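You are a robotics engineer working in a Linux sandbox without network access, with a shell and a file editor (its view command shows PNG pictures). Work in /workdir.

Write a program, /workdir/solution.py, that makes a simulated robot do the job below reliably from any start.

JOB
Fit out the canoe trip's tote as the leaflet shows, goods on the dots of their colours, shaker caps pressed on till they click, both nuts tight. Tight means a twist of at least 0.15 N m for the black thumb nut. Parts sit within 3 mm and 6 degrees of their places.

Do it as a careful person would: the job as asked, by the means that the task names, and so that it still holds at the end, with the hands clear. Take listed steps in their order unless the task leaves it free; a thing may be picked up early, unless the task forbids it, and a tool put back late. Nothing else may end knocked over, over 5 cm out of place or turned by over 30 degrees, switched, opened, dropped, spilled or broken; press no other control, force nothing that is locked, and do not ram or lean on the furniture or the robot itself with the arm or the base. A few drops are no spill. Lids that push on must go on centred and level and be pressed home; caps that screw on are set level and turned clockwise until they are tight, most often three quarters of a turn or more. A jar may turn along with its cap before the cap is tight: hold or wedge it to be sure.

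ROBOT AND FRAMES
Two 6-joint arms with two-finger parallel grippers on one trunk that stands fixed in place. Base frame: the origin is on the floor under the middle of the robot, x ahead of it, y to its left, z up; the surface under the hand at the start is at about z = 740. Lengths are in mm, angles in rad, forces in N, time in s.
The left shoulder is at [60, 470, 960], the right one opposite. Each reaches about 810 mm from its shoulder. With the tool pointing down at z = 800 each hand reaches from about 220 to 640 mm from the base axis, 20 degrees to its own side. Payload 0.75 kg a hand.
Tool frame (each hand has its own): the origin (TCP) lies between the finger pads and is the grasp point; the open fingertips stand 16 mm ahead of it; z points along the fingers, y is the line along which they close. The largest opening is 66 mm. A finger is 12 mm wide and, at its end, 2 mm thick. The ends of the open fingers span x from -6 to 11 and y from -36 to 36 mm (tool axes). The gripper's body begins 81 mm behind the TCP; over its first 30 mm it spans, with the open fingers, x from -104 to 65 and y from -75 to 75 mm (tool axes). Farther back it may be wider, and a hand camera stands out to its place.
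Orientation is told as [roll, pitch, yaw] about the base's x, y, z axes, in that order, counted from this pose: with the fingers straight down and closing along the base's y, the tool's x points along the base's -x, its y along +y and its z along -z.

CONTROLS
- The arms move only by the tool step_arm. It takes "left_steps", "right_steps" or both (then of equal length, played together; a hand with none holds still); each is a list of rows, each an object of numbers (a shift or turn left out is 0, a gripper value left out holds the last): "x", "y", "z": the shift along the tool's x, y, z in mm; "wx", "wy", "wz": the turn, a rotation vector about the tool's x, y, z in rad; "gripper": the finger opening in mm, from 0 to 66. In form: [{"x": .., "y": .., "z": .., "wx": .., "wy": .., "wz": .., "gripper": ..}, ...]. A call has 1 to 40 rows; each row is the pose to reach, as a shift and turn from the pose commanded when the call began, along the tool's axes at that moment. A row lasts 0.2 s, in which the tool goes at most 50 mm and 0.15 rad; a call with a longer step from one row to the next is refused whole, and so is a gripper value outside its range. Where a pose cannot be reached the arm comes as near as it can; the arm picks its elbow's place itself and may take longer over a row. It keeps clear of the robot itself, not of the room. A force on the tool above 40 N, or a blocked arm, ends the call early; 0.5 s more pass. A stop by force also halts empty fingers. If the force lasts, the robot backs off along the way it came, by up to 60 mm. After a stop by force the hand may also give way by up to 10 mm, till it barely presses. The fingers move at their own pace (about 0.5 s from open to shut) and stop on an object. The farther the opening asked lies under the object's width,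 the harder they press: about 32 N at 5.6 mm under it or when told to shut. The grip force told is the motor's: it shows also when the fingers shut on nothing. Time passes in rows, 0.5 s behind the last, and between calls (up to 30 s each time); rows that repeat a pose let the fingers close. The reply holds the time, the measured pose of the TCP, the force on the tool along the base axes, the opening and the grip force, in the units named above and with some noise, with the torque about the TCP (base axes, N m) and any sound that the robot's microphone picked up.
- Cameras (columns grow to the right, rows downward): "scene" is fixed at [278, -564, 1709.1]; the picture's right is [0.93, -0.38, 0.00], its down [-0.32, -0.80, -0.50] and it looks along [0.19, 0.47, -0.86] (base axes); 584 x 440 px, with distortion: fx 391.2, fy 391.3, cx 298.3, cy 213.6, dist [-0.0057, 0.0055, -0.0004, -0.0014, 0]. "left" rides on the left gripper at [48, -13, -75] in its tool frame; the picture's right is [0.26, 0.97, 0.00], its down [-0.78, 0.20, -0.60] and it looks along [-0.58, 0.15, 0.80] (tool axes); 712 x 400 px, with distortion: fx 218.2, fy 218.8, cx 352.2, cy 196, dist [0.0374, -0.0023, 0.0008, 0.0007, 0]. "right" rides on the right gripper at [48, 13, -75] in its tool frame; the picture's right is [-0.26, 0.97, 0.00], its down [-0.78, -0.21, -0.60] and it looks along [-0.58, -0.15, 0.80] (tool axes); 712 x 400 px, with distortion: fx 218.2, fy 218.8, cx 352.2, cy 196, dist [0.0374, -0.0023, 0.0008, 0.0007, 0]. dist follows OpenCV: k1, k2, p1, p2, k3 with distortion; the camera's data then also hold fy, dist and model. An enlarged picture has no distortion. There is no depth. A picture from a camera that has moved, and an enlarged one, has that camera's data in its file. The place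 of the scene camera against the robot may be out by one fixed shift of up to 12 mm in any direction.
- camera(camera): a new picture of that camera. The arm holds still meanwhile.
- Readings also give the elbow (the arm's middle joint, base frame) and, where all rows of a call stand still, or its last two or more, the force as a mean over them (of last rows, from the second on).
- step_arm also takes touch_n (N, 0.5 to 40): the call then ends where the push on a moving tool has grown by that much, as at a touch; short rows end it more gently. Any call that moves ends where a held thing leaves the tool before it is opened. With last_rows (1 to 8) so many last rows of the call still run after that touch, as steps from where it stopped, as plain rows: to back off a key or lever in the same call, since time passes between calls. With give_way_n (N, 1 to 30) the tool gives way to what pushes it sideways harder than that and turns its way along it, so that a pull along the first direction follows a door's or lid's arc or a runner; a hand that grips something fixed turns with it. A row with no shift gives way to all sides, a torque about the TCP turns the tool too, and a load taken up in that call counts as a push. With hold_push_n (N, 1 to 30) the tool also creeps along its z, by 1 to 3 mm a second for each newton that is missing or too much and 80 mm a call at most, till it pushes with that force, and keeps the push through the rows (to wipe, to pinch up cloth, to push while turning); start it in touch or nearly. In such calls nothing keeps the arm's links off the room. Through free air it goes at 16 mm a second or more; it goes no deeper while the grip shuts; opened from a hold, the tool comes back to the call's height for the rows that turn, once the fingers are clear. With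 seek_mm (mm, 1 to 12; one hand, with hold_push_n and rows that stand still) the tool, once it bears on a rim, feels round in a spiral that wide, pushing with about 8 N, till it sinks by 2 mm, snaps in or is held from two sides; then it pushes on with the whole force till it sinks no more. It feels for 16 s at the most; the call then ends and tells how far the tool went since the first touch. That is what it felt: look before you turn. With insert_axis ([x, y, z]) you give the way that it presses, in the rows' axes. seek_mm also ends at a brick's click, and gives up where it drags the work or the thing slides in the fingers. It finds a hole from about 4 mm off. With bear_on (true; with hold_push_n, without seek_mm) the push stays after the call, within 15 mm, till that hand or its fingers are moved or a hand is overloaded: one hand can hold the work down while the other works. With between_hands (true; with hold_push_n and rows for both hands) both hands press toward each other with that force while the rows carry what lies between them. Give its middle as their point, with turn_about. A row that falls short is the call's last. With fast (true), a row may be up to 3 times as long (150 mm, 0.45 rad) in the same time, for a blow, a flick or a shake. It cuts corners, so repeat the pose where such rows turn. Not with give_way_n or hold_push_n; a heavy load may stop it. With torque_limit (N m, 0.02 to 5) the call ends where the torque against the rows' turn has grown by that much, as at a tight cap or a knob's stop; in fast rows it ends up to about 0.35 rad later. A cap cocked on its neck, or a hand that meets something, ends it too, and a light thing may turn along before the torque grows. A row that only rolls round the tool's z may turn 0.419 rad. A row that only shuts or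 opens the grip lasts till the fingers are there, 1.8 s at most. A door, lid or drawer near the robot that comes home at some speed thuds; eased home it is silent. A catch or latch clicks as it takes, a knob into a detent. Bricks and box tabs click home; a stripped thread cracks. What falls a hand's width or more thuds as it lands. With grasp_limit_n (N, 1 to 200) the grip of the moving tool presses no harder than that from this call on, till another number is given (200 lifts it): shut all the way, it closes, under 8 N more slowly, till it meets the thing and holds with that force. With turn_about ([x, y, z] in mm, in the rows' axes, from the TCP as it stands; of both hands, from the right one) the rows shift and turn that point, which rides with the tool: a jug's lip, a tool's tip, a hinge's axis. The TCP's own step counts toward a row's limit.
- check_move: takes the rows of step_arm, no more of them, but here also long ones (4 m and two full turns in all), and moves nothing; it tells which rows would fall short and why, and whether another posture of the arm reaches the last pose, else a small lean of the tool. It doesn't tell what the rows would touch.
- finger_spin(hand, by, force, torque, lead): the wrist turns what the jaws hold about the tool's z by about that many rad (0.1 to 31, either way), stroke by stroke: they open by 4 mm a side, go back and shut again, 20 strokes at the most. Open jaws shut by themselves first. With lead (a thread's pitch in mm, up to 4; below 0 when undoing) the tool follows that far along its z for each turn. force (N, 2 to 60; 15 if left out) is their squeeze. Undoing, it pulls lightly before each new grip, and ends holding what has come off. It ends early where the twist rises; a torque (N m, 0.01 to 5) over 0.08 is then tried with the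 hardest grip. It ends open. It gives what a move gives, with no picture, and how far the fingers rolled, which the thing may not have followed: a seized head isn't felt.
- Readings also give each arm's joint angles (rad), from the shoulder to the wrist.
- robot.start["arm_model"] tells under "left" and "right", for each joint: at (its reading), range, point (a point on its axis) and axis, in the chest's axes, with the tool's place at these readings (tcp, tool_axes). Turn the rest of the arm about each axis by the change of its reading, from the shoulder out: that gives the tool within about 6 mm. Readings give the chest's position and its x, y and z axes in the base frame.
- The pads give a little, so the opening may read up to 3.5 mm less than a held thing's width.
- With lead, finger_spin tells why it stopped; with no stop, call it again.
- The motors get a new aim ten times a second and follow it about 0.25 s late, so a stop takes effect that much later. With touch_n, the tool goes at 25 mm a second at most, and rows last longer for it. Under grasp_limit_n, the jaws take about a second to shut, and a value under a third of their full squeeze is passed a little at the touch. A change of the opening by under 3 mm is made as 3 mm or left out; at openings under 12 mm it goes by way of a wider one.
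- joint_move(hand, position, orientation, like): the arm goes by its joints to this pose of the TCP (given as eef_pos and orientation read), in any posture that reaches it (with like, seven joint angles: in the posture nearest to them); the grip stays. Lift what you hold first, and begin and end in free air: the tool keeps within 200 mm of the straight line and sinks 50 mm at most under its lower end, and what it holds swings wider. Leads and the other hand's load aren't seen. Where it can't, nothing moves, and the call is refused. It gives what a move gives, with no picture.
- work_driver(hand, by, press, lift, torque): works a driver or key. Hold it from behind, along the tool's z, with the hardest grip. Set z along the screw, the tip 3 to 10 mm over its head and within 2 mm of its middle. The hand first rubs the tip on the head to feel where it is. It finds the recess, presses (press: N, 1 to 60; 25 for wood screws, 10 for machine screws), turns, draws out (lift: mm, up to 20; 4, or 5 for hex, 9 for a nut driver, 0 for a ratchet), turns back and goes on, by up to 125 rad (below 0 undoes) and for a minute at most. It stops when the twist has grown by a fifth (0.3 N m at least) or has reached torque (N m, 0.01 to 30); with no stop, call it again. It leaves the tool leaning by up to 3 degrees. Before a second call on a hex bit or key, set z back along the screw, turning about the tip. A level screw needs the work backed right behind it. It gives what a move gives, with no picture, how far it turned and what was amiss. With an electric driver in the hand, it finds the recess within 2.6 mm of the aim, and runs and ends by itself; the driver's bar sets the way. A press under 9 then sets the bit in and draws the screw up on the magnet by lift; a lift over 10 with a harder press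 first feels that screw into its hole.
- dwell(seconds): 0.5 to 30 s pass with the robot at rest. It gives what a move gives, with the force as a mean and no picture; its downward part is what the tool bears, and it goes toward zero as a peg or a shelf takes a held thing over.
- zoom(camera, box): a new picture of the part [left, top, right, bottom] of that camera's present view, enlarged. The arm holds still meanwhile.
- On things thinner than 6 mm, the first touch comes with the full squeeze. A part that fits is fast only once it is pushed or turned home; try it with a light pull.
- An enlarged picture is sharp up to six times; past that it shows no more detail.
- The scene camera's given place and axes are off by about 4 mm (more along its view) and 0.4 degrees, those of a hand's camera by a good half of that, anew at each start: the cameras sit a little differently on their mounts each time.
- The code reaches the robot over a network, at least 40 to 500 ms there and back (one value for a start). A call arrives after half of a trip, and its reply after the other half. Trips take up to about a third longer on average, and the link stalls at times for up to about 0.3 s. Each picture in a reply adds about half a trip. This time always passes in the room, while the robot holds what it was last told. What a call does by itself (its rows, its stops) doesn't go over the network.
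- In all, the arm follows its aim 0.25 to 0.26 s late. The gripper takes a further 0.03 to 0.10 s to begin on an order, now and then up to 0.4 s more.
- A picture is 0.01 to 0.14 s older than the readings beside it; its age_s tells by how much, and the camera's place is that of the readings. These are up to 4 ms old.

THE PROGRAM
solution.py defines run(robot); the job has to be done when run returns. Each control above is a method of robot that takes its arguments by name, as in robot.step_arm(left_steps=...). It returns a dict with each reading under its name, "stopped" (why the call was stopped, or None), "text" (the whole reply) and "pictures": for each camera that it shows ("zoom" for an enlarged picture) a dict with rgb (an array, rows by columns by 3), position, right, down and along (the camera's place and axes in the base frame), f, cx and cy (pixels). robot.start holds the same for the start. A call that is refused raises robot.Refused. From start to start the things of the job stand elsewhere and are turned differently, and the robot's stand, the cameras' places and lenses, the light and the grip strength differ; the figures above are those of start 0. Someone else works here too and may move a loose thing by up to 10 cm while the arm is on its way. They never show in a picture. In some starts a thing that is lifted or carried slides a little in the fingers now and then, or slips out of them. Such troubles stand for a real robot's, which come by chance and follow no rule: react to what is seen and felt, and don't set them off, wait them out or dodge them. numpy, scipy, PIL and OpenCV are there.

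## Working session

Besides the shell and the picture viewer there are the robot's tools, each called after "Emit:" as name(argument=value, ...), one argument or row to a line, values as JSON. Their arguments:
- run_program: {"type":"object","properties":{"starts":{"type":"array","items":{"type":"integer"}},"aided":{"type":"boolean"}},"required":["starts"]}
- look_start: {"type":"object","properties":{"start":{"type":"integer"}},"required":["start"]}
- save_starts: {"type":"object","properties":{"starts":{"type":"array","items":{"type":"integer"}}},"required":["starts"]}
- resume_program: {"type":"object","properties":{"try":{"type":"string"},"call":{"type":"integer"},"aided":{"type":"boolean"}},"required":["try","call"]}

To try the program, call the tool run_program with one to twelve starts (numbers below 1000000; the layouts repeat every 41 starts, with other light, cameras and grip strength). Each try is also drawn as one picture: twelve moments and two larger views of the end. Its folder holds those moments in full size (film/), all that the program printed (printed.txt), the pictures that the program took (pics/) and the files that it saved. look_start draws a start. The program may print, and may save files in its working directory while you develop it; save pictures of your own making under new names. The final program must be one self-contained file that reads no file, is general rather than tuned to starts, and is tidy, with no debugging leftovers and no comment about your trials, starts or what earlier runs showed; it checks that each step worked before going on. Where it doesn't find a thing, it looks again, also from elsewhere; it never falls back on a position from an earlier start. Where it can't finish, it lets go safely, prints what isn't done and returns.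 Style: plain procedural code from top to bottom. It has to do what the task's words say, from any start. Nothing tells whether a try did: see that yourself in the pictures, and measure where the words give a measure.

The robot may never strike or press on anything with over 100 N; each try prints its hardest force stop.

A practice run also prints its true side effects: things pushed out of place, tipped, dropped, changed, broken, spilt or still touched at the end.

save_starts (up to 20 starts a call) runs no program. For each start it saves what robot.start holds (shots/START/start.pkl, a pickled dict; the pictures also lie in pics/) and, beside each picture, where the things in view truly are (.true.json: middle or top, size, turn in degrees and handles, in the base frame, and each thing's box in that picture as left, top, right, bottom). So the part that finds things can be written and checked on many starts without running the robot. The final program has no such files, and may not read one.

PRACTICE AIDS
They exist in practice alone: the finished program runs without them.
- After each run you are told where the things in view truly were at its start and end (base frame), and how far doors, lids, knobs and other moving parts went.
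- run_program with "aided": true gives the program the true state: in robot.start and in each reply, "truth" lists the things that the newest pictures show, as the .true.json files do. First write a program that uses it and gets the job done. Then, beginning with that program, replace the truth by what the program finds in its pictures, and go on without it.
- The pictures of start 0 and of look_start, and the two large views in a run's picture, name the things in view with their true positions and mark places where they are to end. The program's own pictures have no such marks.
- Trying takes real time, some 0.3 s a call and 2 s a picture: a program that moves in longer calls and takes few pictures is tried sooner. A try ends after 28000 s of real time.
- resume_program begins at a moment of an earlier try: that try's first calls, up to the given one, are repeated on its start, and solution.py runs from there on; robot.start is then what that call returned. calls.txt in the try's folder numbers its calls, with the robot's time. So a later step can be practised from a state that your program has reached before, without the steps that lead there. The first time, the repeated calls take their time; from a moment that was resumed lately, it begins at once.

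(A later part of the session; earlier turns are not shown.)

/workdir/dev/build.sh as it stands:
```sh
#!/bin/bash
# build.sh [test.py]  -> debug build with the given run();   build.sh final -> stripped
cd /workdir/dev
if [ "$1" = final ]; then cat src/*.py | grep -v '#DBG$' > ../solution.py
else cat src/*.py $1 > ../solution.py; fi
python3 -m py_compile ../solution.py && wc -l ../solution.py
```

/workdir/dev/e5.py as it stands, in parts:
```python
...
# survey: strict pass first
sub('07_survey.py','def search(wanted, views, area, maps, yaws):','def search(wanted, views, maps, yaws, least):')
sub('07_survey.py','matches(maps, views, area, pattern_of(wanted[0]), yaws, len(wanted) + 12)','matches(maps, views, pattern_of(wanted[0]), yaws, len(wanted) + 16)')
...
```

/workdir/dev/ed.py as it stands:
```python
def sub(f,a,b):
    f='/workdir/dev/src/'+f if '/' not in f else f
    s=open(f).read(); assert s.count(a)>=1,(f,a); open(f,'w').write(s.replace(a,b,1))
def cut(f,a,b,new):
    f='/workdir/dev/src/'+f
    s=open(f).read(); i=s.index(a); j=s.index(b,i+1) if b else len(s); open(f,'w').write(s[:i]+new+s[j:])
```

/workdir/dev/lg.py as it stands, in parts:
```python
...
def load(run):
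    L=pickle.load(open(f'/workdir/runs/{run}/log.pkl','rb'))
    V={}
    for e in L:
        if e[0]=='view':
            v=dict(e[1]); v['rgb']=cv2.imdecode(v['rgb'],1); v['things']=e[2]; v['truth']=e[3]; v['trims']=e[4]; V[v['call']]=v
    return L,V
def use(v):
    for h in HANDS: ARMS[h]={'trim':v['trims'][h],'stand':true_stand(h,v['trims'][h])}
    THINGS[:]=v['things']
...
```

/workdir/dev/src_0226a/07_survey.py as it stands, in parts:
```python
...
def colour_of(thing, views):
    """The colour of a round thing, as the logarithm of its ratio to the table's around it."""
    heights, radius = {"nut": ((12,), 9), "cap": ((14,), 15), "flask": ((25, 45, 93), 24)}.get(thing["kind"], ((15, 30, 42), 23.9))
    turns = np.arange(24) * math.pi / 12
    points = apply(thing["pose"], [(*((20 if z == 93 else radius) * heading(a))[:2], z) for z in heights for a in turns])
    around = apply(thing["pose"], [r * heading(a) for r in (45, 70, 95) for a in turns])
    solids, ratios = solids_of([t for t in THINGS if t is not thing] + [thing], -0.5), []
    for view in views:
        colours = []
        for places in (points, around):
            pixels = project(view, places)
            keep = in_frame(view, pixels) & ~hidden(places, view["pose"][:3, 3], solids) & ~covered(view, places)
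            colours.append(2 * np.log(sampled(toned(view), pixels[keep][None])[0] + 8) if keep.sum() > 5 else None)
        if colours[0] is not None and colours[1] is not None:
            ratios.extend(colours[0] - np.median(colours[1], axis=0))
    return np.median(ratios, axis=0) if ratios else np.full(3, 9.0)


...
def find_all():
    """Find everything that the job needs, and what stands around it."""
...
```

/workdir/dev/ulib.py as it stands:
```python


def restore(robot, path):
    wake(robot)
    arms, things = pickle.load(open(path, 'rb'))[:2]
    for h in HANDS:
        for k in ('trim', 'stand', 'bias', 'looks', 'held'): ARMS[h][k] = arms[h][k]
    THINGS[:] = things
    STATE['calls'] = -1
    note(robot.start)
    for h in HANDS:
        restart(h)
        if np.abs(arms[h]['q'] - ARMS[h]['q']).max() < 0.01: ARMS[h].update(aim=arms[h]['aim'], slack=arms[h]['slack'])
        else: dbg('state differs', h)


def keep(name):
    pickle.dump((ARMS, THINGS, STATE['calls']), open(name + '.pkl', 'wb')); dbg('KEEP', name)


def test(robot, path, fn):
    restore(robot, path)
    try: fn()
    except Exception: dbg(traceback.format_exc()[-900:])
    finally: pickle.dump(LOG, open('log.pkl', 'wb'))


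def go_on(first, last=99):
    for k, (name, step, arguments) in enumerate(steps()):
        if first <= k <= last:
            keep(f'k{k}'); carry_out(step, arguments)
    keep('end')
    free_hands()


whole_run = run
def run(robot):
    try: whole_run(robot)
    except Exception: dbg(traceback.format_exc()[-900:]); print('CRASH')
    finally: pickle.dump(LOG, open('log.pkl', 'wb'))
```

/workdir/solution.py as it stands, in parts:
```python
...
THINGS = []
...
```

Emit:
run_program(
  starts=[2,9,14,1,5,7,8,10,11,12],
)

```text
start 2: the program ran to its end; ended at 299 s after 172 calls; force stops 0; side effects: none; picture: runs/038_start2/film.png
truly, at the start (base frame, mm): plywood tote middle [471.0, 44.0, 828.0], turned 49.0 degrees; long divider middle [420.0, 270.0, 778.0], turned 0.0 degrees; short divider middle [420.0, 310.0, 778.0], turned 0.0 degrees; short divider middle [420.0, 350.0, 778.0], turned 0.0 degrees; short divider middle [420.0, 390.0, 778.0], turned 0.0 degrees; salt shaker middle [740.0, -184.0, 782.0], turned 7.0 degrees; pepper shaker middle [463.0, -428.0, 782.0], turned 60.0 degrees; cinnamon shaker middle [648.0, -184.0, 782.0], turned -91.0 degrees; chili shaker middle [381.0, -172.0, 782.0], turned -100.0 degrees; oil flask middle [429.0, -291.0, 797.0], turned -115.0 degrees; syrup flask middle [278.0, -325.0, 797.0], turned 82.0 degrees; soap flask middle [459.0, -205.0, 797.0], turned 91.0 degrees; match tin middle [558.0, -179.0, 787.0], turned -78.0 degrees; carrying bar middle [268.0, 80.0, 748.0], turned -86.0 degrees; shaker cap middle [270.0, -169.0, 747.0], turned -157.0 degrees; shaker cap middle [293.0, -253.0, 747.0], turned -13.0 degrees
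truly, at the end (base frame, mm): plywood tote middle [471.0, 44.0, 828.0], turned 49.0 degrees; long divider middle [420.0, 270.0, 778.0], turned 0.0 degrees; short divider middle [420.0, 310.0, 778.0], turned 0.0 degrees; short divider middle [420.0, 350.0, 778.0], turned 0.0 degrees; short divider middle [420.0, 390.0, 778.0], turned 0.0 degrees; salt shaker middle [740.0, -184.0, 782.0], turned 7.0 degrees; pepper shaker middle [463.0, -428.0, 782.0], turned 60.0 degrees; cinnamon shaker middle [648.0, -184.0, 782.0], turned -91.0 degrees; chili shaker middle [381.0, -172.0, 782.0], turned -100.0 degrees; oil flask middle [429.0, -291.0, 797.0], turned -115.0 degrees; syrup flask middle [278.0, -325.0, 797.0], turned 82.0 degrees; soap flask middle [459.0, -205.0, 797.0], turned 91.0 degrees; match tin middle [558.0, -179.0, 787.0], turned -78.0 degrees; carrying bar middle [268.0, 80.0, 748.0], turned -86.0 degrees; shaker cap middle [270.0, -169.0, 747.0], turned -157.0 degrees; shaker cap middle [293.0, -253.0, 747.0], turned -13.0 degrees
Stopped, since not to be found: nut, nut. Not done: the tote's place, the long divider, short divider 1, short divider 2, short divider 3, the syrup flask, the soap flask, the oil flask, the match tin, the pepper shaker, the cinnamon shaker, the salt shaker, the chili shaker, the pepper shaker's cap, the cinnamon shaker's cap, the salt shaker's cap, the chili shaker's cap, the bar, starting the right nut, starting the left nut, tightening the right nut, tightening the left nut.

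start 9: the program ran to its end; ended at 309 s after 174 calls; force stops 0; side effects: none; picture: runs/038_start9/film.png
truly, at the start (base frame, mm): plywood tote middle [482.0, -27.0, 828.0], turned 82.0 degrees; long divider middle [470.0, 170.0, 778.0], turned 0.0 degrees; short divider middle [470.0, 210.0, 778.0], turned 0.0 degrees; short divider middle [470.0, 250.0, 778.0], turned 0.0 degrees; short divider middle [470.0, 290.0, 778.0], turned 0.0 degrees; salt shaker middle [635.0, -212.0, 782.0], turned -39.0 degrees; pepper shaker middle [548.0, -239.0, 782.0], turned -81.0 degrees; cinnamon shaker middle [475.0, -258.0, 782.0], turned -96.0 degrees; chili shaker middle [315.0, -432.0, 782.0], turned -90.0 degrees; oil flask middle [728.0, -378.0, 797.0], turned -118.0 degrees; syrup flask middle [677.0, -493.0, 797.0], turned 5.0 degrees; soap flask middle [371.0, -542.0, 797.0], turned 138.0 degrees; match tin middle [601.0, -402.0, 787.0], turned -73.0 degrees; carrying bar middle [332.0, -52.0, 748.0], turned -88.0 degrees; shaker cap middle [396.0, -281.0, 747.0], turned -63.0 degrees; shaker cap middle [506.0, -354.0, 747.0], turned 148.0 degrees
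truly, at the end (base frame, mm): plywood tote middle [482.0, -27.0, 828.0], turned 82.0 degrees; long divider middle [470.0, 170.0, 778.0], turned 0.0 degrees; short divider middle [470.0, 210.0, 778.0], turned 0.0 degrees; short divider middle [470.0, 250.0, 778.0], turned 0.0 degrees; short divider middle [470.0, 290.0, 778.0], turned 0.0 degrees; salt shaker middle [635.0, -212.0, 782.0], turned -39.0 degrees; pepper shaker middle [548.0, -239.0, 782.0], turned -81.0 degrees; cinnamon shaker middle [475.0, -258.0, 782.0], turned -96.0 degrees; chili shaker middle [315.0, -432.0, 782.0], turned -90.0 degrees; oil flask middle [728.0, -378.0, 797.0], turned -118.0 degrees; syrup flask middle [677.0, -493.0, 797.0], turned 5.0 degrees; soap flask middle [371.0, -542.0, 797.0], turned 138.0 degrees; match tin middle [601.0, -402.0, 787.0], turned -73.0 degrees; carrying bar middle [332.0, -52.0, 748.0], turned -88.0 degrees; shaker cap middle [396.0, -281.0, 747.0], turned -63.0 degrees; shaker cap middle [506.0, -354.0, 747.0], turned 148.0 degrees
Stopped, since not to be found: nut, nut. Not done: the tote's place, the long divider, short divider 1, short divider 2, short divider 3, the syrup flask, the soap flask, the oil flask, the match tin, the pepper shaker, the cinnamon shaker, the salt shaker, the chili shaker, the pepper shaker's cap, the cinnamon shaker's cap, the salt shaker's cap, the chili shaker's cap, the bar, starting the right nut, starting the left nut, tightening the right nut, tightening the left nut.

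start 14: the program ran to its end; ended at 283 s after 174 calls; force stops 0; side effects: none; picture: runs/038_start14/film.png
truly, at the start (base frame, mm): plywood tote middle [506.0, 55.0, 828.0], turned -90.0 degrees; long divider middle [520.0, 270.0, 778.0], turned 0.0 degrees; short divider middle [520.0, 310.0, 778.0], turned 0.0 degrees; short divider middle [520.0, 350.0, 778.0], turned 0.0 degrees; short divider middle [520.0, 390.0, 778.0], turned 0.0 degrees; salt shaker middle [799.0, -288.0, 782.0], turned 66.0 degrees; pepper shaker middle [599.0, -338.0, 782.0], turned 174.0 degrees; cinnamon shaker middle [507.0, -155.0, 782.0], turned -173.0 degrees; chili shaker middle [373.0, -371.0, 782.0], turned 103.0 degrees; oil flask middle [554.0, -433.0, 797.0], turned -92.0 degrees; syrup flask middle [520.0, -269.0, 797.0], turned -10.0 degrees; soap flask middle [600.0, -236.0, 797.0], turned -52.0 degrees; match tin middle [632.0, -104.0, 787.0], turned 36.0 degrees; carrying bar middle [363.0, 37.0, 748.0], turned -88.0 degrees; shaker cap middle [402.0, -234.0, 747.0], turned 111.0 degrees; shaker cap middle [465.0, -444.0, 747.0], turned 61.0 degrees
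truly, at the end (base frame, mm): plywood tote middle [506.0, 55.0, 828.0], turned -90.0 degrees; long divider middle [520.0, 270.0, 778.0], turned 0.0 degrees; short divider middle [520.0, 310.0, 778.0], turned 0.0 degrees; short divider middle [520.0, 350.0, 778.0], turned 0.0 degrees; short divider middle [520.0, 390.0, 778.0], turned 0.0 degrees; salt shaker middle [799.0, -288.0, 782.0], turned 66.0 degrees; pepper shaker middle [599.0, -338.0, 782.0], turned 174.0 degrees; cinnamon shaker middle [507.0, -155.0, 782.0], turned -173.0 degrees; chili shaker middle [373.0, -371.0, 782.0], turned 103.0 degrees; oil flask middle [554.0, -433.0, 797.0], turned -92.0 degrees; syrup flask middle [520.0, -269.0, 797.0], turned -10.0 degrees; soap flask middle [600.0, -236.0, 797.0], turned -52.0 degrees; match tin middle [632.0, -104.0, 787.0], turned 36.0 degrees; carrying bar middle [363.0, 37.0, 748.0], turned -88.0 degrees; shaker cap middle [402.0, -234.0, 747.0], turned 111.0 degrees; shaker cap middle [465.0, -444.0, 747.0], turned 61.0 degrees
Stopped, since not to be found: nut, nut. Not done: the tote's place, the long divider, short divider 1, short divider 2, short divider 3, the syrup flask, the soap flask, the oil flask, the match tin, the pepper shaker, the cinnamon shaker, the salt shaker, the chili shaker, the pepper shaker's cap, the cinnamon shaker's cap, the salt shaker's cap, the chili shaker's cap, the bar, starting the right nut, starting the left nut, tightening the right nut, tightening the left nut.

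start 1: the program ran to its end; ended at 255 s after 173 calls; force stops 0; side effects: none; picture: runs/038_start1/film.png
truly, at the start (base frame, mm): plywood tote middle [462.0, 4.0, 828.0], turned 88.0 degrees; long divider middle [470.0, 220.0, 778.0], turned 0.0 degrees; short divider middle [470.0, 260.0, 778.0], turned 0.0 degrees; short divider middle [470.0, 300.0, 778.0], turned 0.0 degrees; short divider middle [470.0, 340.0, 778.0], turned 0.0 degrees; salt shaker middle [492.0, -354.0, 782.0], turned -122.0 degrees; pepper shaker middle [610.0, -311.0, 782.0], turned 97.0 degrees; cinnamon shaker middle [346.0, -447.0, 782.0], turned 64.0 degrees; chili shaker middle [615.0, -81.0, 782.0], turned 134.0 degrees; oil flask middle [449.0, -224.0, 797.0], turned 171.0 degrees; syrup flask middle [718.0, -322.0, 797.0], turned -170.0 degrees; soap flask middle [315.0, -357.0, 797.0], turned 73.0 degrees; match tin middle [583.0, -483.0, 787.0], turned -84.0 degrees; carrying bar middle [339.0, 26.0, 748.0], turned -95.0 degrees; shaker cap middle [324.0, -184.0, 747.0], turned -51.0 degrees; shaker cap middle [448.0, -525.0, 747.0], turned 69.0 degrees
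truly, at the end (base frame, mm): plywood tote middle [462.0, 4.0, 828.0], turned 88.0 degrees; long divider middle [470.0, 220.0, 778.0], turned 0.0 degrees; short divider middle [470.0, 260.0, 778.0], turned 0.0 degrees; short divider middle [470.0, 300.0, 778.0], turned 0.0 degrees; short divider middle [470.0, 340.0, 778.0], turned 0.0 degrees; salt shaker middle [492.0, -354.0, 782.0], turned -122.0 degrees; pepper shaker middle [610.0, -311.0, 782.0], turned 97.0 degrees; cinnamon shaker middle [346.0, -447.0, 782.0], turned 64.0 degrees; chili shaker middle [615.0, -81.0, 782.0], turned 134.0 degrees; oil flask middle [449.0, -224.0, 797.0], turned 171.0 degrees; syrup flask middle [718.0, -322.0, 797.0], turned -170.0 degrees; soap flask middle [315.0, -357.0, 797.0], turned 73.0 degrees; match tin middle [583.0, -483.0, 787.0], turned -84.0 degrees; carrying bar middle [339.0, 26.0, 748.0], turned -95.0 degrees; shaker cap middle [324.0, -184.0, 747.0], turned -51.0 degrees; shaker cap middle [448.0, -525.0, 747.0], turned 69.0 degrees
Stopped, since not to be found: nut, nut. Not done: the tote's place, the long divider, short divider 1, short divider 2, short divider 3, the syrup flask, the soap flask, the oil flask, the match tin, the pepper shaker, the cinnamon shaker, the salt shaker, the chili shaker, the pepper shaker's cap, the cinnamon shaker's cap, the salt shaker's cap, the chili shaker's cap, the bar, starting the right nut, starting the left nut, tightening the right nut, tightening the left nut.

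start 5: the program ran to its end; ended at 285 s after 174 calls; force stops 0; side effects: none; picture: runs/038_start5/film.png
truly, at the start (base frame, mm): plywood tote middle [434.0, 13.0, 828.0], turned -91.0 degrees; long divider middle [420.0, 270.0, 778.0], turned 0.0 degrees; short divider middle [420.0, 310.0, 778.0], turned 0.0 degrees; short divider middle [420.0, 350.0, 778.0], turned 0.0 degrees; short divider middle [420.0, 390.0, 778.0], turned 0.0 degrees; salt shaker middle [401.0, -217.0, 782.0], turned -54.0 degrees; pepper shaker middle [553.0, -86.0, 782.0], turned -93.0 degrees; cinnamon shaker middle [518.0, -247.0, 782.0], turned 142.0 degrees; chili shaker middle [538.0, -365.0, 782.0], turned -115.0 degrees; oil flask middle [452.0, -449.0, 797.0], turned 132.0 degrees; syrup flask middle [454.0, -371.0, 797.0], turned -1.0 degrees; soap flask middle [375.0, -331.0, 797.0], turned -53.0 degrees; match tin middle [693.0, -174.0, 787.0], turned 122.0 degrees; carrying bar middle [290.0, 42.0, 748.0], turned 88.0 degrees; shaker cap middle [298.0, -173.0, 747.0], turned -76.0 degrees; shaker cap middle [283.0, -355.0, 747.0], turned -48.0 degrees
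truly, at the end (base frame, mm): plywood tote middle [434.0, 13.0, 828.0], turned -91.0 degrees; long divider middle [420.0, 270.0, 778.0], turned 0.0 degrees; short divider middle [420.0, 310.0, 778.0], turned 0.0 degrees; short divider middle [420.0, 350.0, 778.0], turned 0.0 degrees; short divider middle [420.0, 390.0, 778.0], turned 0.0 degrees; salt shaker middle [401.0, -217.0, 782.0], turned -54.0 degrees; pepper shaker middle [553.0, -86.0, 782.0], turned -93.0 degrees; cinnamon shaker middle [518.0, -247.0, 782.0], turned 142.0 degrees; chili shaker middle [538.0, -365.0, 782.0], turned -115.0 degrees; oil flask middle [452.0, -449.0, 797.0], turned 132.0 degrees; syrup flask middle [454.0, -371.0, 797.0], turned -1.0 degrees; soap flask middle [375.0, -331.0, 797.0], turned -53.0 degrees; match tin middle [693.0, -174.0, 787.0], turned 122.0 degrees; carrying bar middle [290.0, 42.0, 748.0], turned 88.0 degrees; shaker cap middle [298.0, -173.0, 747.0], turned -76.0 degrees; shaker cap middle [283.0, -355.0, 747.0], turned -48.0 degrees
Stopped, since not to be found: nut, nut. Not done: the tote's place, the long divider, short divider 1, short divider 2, short divider 3, the syrup flask, the soap flask, the oil flask, the match tin, the pepper shaker, the cinnamon shaker, the salt shaker, the chili shaker, the pepper shaker's cap, the cinnamon shaker's cap, the salt shaker's cap, the chili shaker's cap, the bar, starting the right nut, starting the left nut, tightening the right nut, tightening the left nut.

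start 7: the program ran to its end; ended at 260 s after 174 calls; force stops 0; side effects: none; picture: runs/038_start7/film.png
truly, at the start (base frame, mm): plywood tote middle [410.0, 77.0, 828.0], turned -86.0 degrees; long divider middle [420.0, 270.0, 778.0], turned 0.0 degrees; short divider middle [420.0, 310.0, 778.0], turned 0.0 degrees; short divider middle [420.0, 350.0, 778.0], turned 0.0 degrees; short divider middle [420.0, 390.0, 778.0], turned 0.0 degrees; salt shaker middle [398.0, -250.0, 782.0], turned 165.0 degrees; pepper shaker middle [550.0, 130.0, 782.0], turned 48.0 degrees; cinnamon shaker middle [565.0, 38.0, 782.0], turned -6.0 degrees; chili shaker middle [533.0, -427.0, 782.0], turned 178.0 degrees; oil flask middle [366.0, -176.0, 797.0], turned -10.0 degrees; syrup flask middle [544.0, -132.0, 797.0], turned -156.0 degrees; soap flask middle [551.0, -275.0, 797.0], turned -62.0 degrees; match tin middle [562.0, -47.0, 787.0], turned 65.0 degrees; carrying bar middle [271.0, 52.0, 748.0], turned -87.0 degrees; shaker cap middle [279.0, -198.0, 747.0], turned -109.0 degrees; shaker cap middle [329.0, -424.0, 747.0], turned -160.0 degrees
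truly, at the end (base frame, mm): plywood tote middle [410.0, 77.0, 828.0], turned -86.0 degrees; long divider middle [420.0, 270.0, 778.0], turned 0.0 degrees; short divider middle [420.0, 310.0, 778.0], turned 0.0 degrees; short divider middle [420.0, 350.0, 778.0], turned 0.0 degrees; short divider middle [420.0, 390.0, 778.0], turned 0.0 degrees; salt shaker middle [398.0, -250.0, 782.0], turned 165.0 degrees; pepper shaker middle [550.0, 130.0, 782.0], turned 48.0 degrees; cinnamon shaker middle [565.0, 38.0, 782.0], turned -6.0 degrees; chili shaker middle [533.0, -427.0, 782.0], turned 178.0 degrees; oil flask middle [366.0, -176.0, 797.0], turned -10.0 degrees; syrup flask middle [544.0, -132.0, 797.0], turned -156.0 degrees; soap flask middle [551.0, -275.0, 797.0], turned -62.0 degrees; match tin middle [562.0, -47.0, 787.0], turned 65.0 degrees; carrying bar middle [271.0, 52.0, 748.0], turned -87.0 degrees; shaker cap middle [279.0, -198.0, 747.0], turned -109.0 degrees; shaker cap middle [329.0, -424.0, 747.0], turned -160.0 degrees
Stopped, since not to be found: nut, nut. Not done: the tote's place, the long divider, short divider 1, short divider 2, short divider 3, the syrup flask, the soap flask, the oil flask, the match tin, the pepper shaker, the cinnamon shaker, the salt shaker, the chili shaker, the pepper shaker's cap, the cinnamon shaker's cap, the salt shaker's cap, the chili shaker's cap, the bar, starting the right nut, starting the left nut, tightening the right nut, tightening the left nut.

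start 8: the program ran to its end; ended at 272 s after 174 calls; force stops 0; side effects: none; picture: runs/038_start8/film.png
truly, at the start (base frame, mm): plywood tote middle [457.0, 26.0, 828.0], turned -92.0 degrees; long divider middle [470.0, 220.0, 778.0], turned 0.0 degrees; short divider middle [470.0, 260.0, 778.0], turned 0.0 degrees; short divider middle [470.0, 300.0, 778.0], turned 0.0 degrees; short divider middle [470.0, 340.0, 778.0], turned 0.0 degrees; salt shaker middle [426.0, -207.0, 782.0], turned -80.0 degrees; pepper shaker middle [550.0, -229.0, 782.0], turned 67.0 degrees; cinnamon shaker middle [573.0, -386.0, 782.0], turned -35.0 degrees; chili shaker middle [588.0, -29.0, 782.0], turned 128.0 degrees; oil flask middle [409.0, -473.0, 797.0], turned -11.0 degrees; syrup flask middle [585.0, -510.0, 797.0], turned 144.0 degrees; soap flask middle [650.0, -167.0, 797.0], turned -51.0 degrees; match tin middle [685.0, -312.0, 787.0], turned -93.0 degrees; carrying bar middle [329.0, -21.0, 748.0], turned -89.0 degrees; shaker cap middle [339.0, -225.0, 747.0], turned -98.0 degrees; shaker cap middle [350.0, -328.0, 747.0], turned -79.0 degrees
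truly, at the end (base frame, mm): plywood tote middle [457.0, 26.0, 828.0], turned -92.0 degrees; long divider middle [470.0, 220.0, 778.0], turned 0.0 degrees; short divider middle [470.0, 260.0, 778.0], turned 0.0 degrees; short divider middle [470.0, 300.0, 778.0], turned 0.0 degrees; short divider middle [470.0, 340.0, 778.0], turned 0.0 degrees; salt shaker middle [426.0, -207.0, 782.0], turned -80.0 degrees; pepper shaker middle [550.0, -229.0, 782.0], turned 67.0 degrees; cinnamon shaker middle [573.0, -386.0, 782.0], turned -35.0 degrees; chili shaker middle [588.0, -29.0, 782.0], turned 128.0 degrees; oil flask middle [409.0, -473.0, 797.0], turned -11.0 degrees; syrup flask middle [585.0, -510.0, 797.0], turned 144.0 degrees; soap flask middle [650.0, -167.0, 797.0], turned -51.0 degrees; match tin middle [685.0, -312.0, 787.0], turned -93.0 degrees; carrying bar middle [329.0, -21.0, 748.0], turned -89.0 degrees; shaker cap middle [339.0, -225.0, 747.0], turned -98.0 degrees; shaker cap middle [350.0, -328.0, 747.0], turned -79.0 degrees
Stopped, since not to be found: nut, nut. Not done: the tote's place, the long divider, short divider 1, short divider 2, short divider 3, the syrup flask, the soap flask, the oil flask, the match tin, the pepper shaker, the cinnamon shaker, the salt shaker, the chili shaker, the pepper shaker's cap, the cinnamon shaker's cap, the salt shaker's cap, the chili shaker's cap, the bar, starting the right nut, starting the left nut, tightening the right nut, tightening the left nut.

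start 10: the program ran to its end; ended at 249 s after 173 calls; force stops 0; side effects: none; picture: runs/038_start10/film.png
truly, at the start (base frame, mm): plywood tote middle [407.0, 44.0, 828.0], turned 93.0 degrees; long divider middle [420.0, 270.0, 778.0], turned 0.0 degrees; short divider middle [420.0, 310.0, 778.0], turned 0.0 degrees; short divider middle [420.0, 350.0, 778.0], turned 0.0 degrees; short divider middle [420.0, 390.0, 778.0], turned 0.0 degrees; salt shaker middle [468.0, -201.0, 782.0], turned -69.0 degrees; pepper shaker middle [547.0, 131.0, 782.0], turned -178.0 degrees; cinnamon shaker middle [332.0, -448.0, 782.0], turned 145.0 degrees; chili shaker middle [255.0, -427.0, 782.0], turned 101.0 degrees; oil flask middle [267.0, -327.0, 797.0], turned -137.0 degrees; syrup flask middle [556.0, -126.0, 797.0], turned -16.0 degrees; soap flask middle [546.0, -438.0, 797.0], turned 75.0 degrees; match tin middle [478.0, -360.0, 787.0], turned 129.0 degrees; carrying bar middle [269.0, 37.0, 748.0], turned -89.0 degrees; shaker cap middle [357.0, -162.0, 747.0], turned -109.0 degrees; shaker cap middle [265.0, -202.0, 747.0], turned -174.0 degrees
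truly, at the end (base frame, mm): plywood tote middle [407.0, 44.0, 828.0], turned 93.0 degrees; long divider middle [420.0, 270.0, 778.0], turned 0.0 degrees; short divider middle [420.0, 310.0, 778.0], turned 0.0 degrees; short divider middle [420.0, 350.0, 778.0], turned 0.0 degrees; short divider middle [420.0, 390.0, 778.0], turned 0.0 degrees; salt shaker middle [468.0, -201.0, 782.0], turned -69.0 degrees; pepper shaker middle [547.0, 131.0, 782.0], turned -178.0 degrees; cinnamon shaker middle [332.0, -448.0, 782.0], turned 145.0 degrees; chili shaker middle [255.0, -427.0, 782.0], turned 101.0 degrees; oil flask middle [267.0, -327.0, 797.0], turned -137.0 degrees; syrup flask middle [556.0, -126.0, 797.0], turned -16.0 degrees; soap flask middle [546.0, -438.0, 797.0], turned 75.0 degrees; match tin middle [478.0, -360.0, 787.0], turned 129.0 degrees; carrying bar middle [269.0, 37.0, 748.0], turned -89.0 degrees; shaker cap middle [357.0, -162.0, 747.0], turned -109.0 degrees; shaker cap middle [265.0, -202.0, 747.0], turned -174.0 degrees
Stopped, since not to be found: nut, nut. Not done: the tote's place, the long divider, short divider 1, short divider 2, short divider 3, the syrup flask, the soap flask, the oil flask, the match tin, the pepper shaker, the cinnamon shaker, the salt shaker, the chili shaker, the pepper shaker's cap, the cinnamon shaker's cap, the salt shaker's cap, the chili shaker's cap, the bar, starting the right nut, starting the left nut, tightening the right nut, tightening the left nut.

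start 11: the program ran to its end; ended at 250 s after 172 calls; force stops 0; side effects: none; picture: runs/038_start11/film.png
truly, at the start (base frame, mm): plywood tote middle [428.0, 26.0, 828.0], turned -86.0 degrees; long divider middle [420.0, 220.0, 778.0], turned 0.0 degrees; short divider middle [420.0, 260.0, 778.0], turned 0.0 degrees; short divider middle [420.0, 300.0, 778.0], turned 0.0 degrees; short divider middle [420.0, 340.0, 778.0], turned 0.0 degrees; salt shaker middle [347.0, -289.0, 782.0], turned 38.0 degrees; pepper shaker middle [615.0, -249.0, 782.0], turned -7.0 degrees; cinnamon shaker middle [354.0, -525.0, 782.0], turned 12.0 degrees; chili shaker middle [449.0, -406.0, 782.0], turned 99.0 degrees; oil flask middle [460.0, -487.0, 797.0], turned 124.0 degrees; syrup flask middle [537.0, -222.0, 797.0], turned -89.0 degrees; soap flask middle [535.0, -290.0, 797.0], turned 92.0 degrees; match tin middle [576.0, -92.0, 787.0], turned -164.0 degrees; carrying bar middle [250.0, 17.0, 748.0], turned -90.0 degrees; shaker cap middle [431.0, -322.0, 747.0], turned -116.0 degrees; shaker cap middle [448.0, -229.0, 747.0], turned 174.0 degrees
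truly, at the end (base frame, mm): plywood tote middle [428.0, 26.0, 828.0], turned -86.0 degrees; long divider middle [420.0, 220.0, 778.0], turned 0.0 degrees; short divider middle [420.0, 260.0, 778.0], turned 0.0 degrees; short divider middle [420.0, 300.0, 778.0], turned 0.0 degrees; short divider middle [420.0, 340.0, 778.0], turned 0.0 degrees; salt shaker middle [347.0, -289.0, 782.0], turned 38.0 degrees; pepper shaker middle [615.0, -249.0, 782.0], turned -7.0 degrees; cinnamon shaker middle [354.0, -525.0, 782.0], turned 12.0 degrees; chili shaker middle [449.0, -406.0, 782.0], turned 99.0 degrees; oil flask middle [460.0, -487.0, 797.0], turned 124.0 degrees; syrup flask middle [537.0, -222.0, 797.0], turned -89.0 degrees; soap flask middle [535.0, -290.0, 797.0], turned 92.0 degrees; match tin middle [576.0, -92.0, 787.0], turned -164.0 degrees; carrying bar middle [250.0, 17.0, 748.0], turned -90.0 degrees; shaker cap middle [431.0, -322.0, 747.0], turned -116.0 degrees; shaker cap middle [448.0, -229.0, 747.0], turned 174.0 degrees
Stopped, since not to be found: nut, nut. Not done: the tote's place, the long divider, short divider 1, short divider 2, short divider 3, the syrup flask, the soap flask, the oil flask, the match tin, the pepper shaker, the cinnamon shaker, the salt shaker, the chili shaker, the pepper shaker's cap, the cinnamon shaker's cap, the salt shaker's cap, the chili shaker's cap, the bar, starting the right nut, starting the left nut, tightening the right nut, tightening the left nut.

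start 12: the program ran to its end; ended at 253 s after 173 calls; force stops 0; side effects: none; picture: runs/038_start12/film.png
truly, at the start (base frame, mm): plywood tote middle [469.0, 68.0, 828.0], turned -87.0 degrees; long divider middle [470.0, 270.0, 778.0], turned 0.0 degrees; short divider middle [470.0, 310.0, 778.0], turned 0.0 degrees; short divider middle [470.0, 350.0, 778.0], turned 0.0 degrees; short divider middle [470.0, 390.0, 778.0], turned 0.0 degrees; salt shaker middle [697.0, -292.0, 782.0], turned 139.0 degrees; pepper shaker middle [502.0, -137.0, 782.0], turned -18.0 degrees; cinnamon shaker middle [527.0, -345.0, 782.0], turned 1.0 degrees; chili shaker middle [430.0, -216.0, 782.0], turned -42.0 degrees; oil flask middle [640.0, -405.0, 797.0], turned -147.0 degrees; syrup flask middle [621.0, -91.0, 797.0], turned 72.0 degrees; soap flask middle [612.0, -181.0, 797.0], turned 87.0 degrees; match tin middle [602.0, 29.0, 787.0], turned -30.0 degrees; carrying bar middle [334.0, 13.0, 748.0], turned -85.0 degrees; shaker cap middle [353.0, -206.0, 747.0], turned -79.0 degrees; shaker cap middle [424.0, -332.0, 747.0], turned -65.0 degrees
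truly, at the end (base frame, mm): plywood tote middle [469.0, 68.0, 828.0], turned -87.0 degrees; long divider middle [470.0, 270.0, 778.0], turned 0.0 degrees; short divider middle [470.0, 310.0, 778.0], turned 0.0 degrees; short divider middle [470.0, 350.0, 778.0], turned 0.0 degrees; short divider middle [470.0, 390.0, 778.0], turned 0.0 degrees; salt shaker middle [697.0, -292.0, 782.0], turned 139.0 degrees; pepper shaker middle [502.0, -137.0, 782.0], turned -18.0 degrees; cinnamon shaker middle [527.0, -345.0, 782.0], turned 1.0 degrees; chili shaker middle [430.0, -216.0, 782.0], turned -42.0 degrees; oil flask middle [640.0, -405.0, 797.0], turned -147.0 degrees; syrup flask middle [621.0, -91.0, 797.0], turned 72.0 degrees; soap flask middle [612.0, -181.0, 797.0], turned 87.0 degrees; match tin middle [602.0, 29.0, 787.0], turned -30.0 degrees; carrying bar middle [334.0, 13.0, 748.0], turned -85.0 degrees; shaker cap middle [353.0, -206.0, 747.0], turned -79.0 degrees; shaker cap middle [424.0, -332.0, 747.0], turned -65.0 degrees
Stopped, since not to be found: nut, nut. Not done: the tote's place, the long divider, short divider 1, short divider 2, short divider 3, the syrup flask, the soap flask, the oil flask, the match tin, the pepper shaker, the cinnamon shaker, the salt shaker, the chili shaker, the pepper shaker's cap, the cinnamon shaker's cap, the salt shaker's cap, the chili shaker's cap, the bar, starting the right nut, starting the left nut, tightening the right nut, tightening the left nut.
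```

```bash
cd /workdir/dev; python3 - <<'E'
from ed import *
sub('07_survey.py','"nut": ((12,), 9)','"nut": ((14.4,), 9)')
E
./build.sh ulib.py; cat > q9.py <<'E'
from lg import *
import solution
for s in (2,9,14,1,5,7,8,10,11,12):
    L,V=load(f'038_start{s}')
    vs=[V[c] for c in sorted(V)]
    k=max(i for i,v in enumerate(vs) if len(v['things'])<=6)
    first=vs[k-19:k+1]; use(first[-1]); THINGS[:]=[t for t in THINGS if t['kind']=='tote']
    solution.survey_views=lambda a: first if a==0 else []
    solution.dbg=lambda *a: print(*[np.round(x,2) if isinstance(x,np.ndarray) else x for x in a],end=' ') if a[1] in('nut','cap') else None
    try: find_all(); print(s,'ok')
    except Trouble as e: print(s,e)
E
python3 q9.py
```

```text
2240 ../solution.py
    search cap [0.76 0.73 0.71 0.63 0.44]     search nut [0.7  0.58] 2 ok
    search cap [0.76 0.74 0.74 0.68 0.4 ]     search nut [0.73 0.73] 9 ok
    search cap [0.78 0.76 0.75 0.73 0.41]     search nut [0.69 0.66] 14 ok
    search cap [0.81 0.76 0.75 0.71]     search nut [0.72 0.71] 1 ok
    search cap [0.78 0.77 0.74 0.72]     search nut [0.69 0.66] 5 ok
    search cap [0.78 0.76 0.75 0.75]     search nut [0.7 0.7] 7 ok
    search cap [0.77 0.77 0.76 0.76 0.43]     search nut [0.71 0.69] 8 ok
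    search cap [0.77 0.72 0.7  0.62]     search nut [0.66 0.65] 10 ok
    search cap [0.78 0.76 0.73 0.71 0.4 ]     search nut [0.69 0.68] 11 ok
    search cap [0.78 0.76 0.76 0.75 0.41]     search nut [0.69 0.67] 12 ok
```

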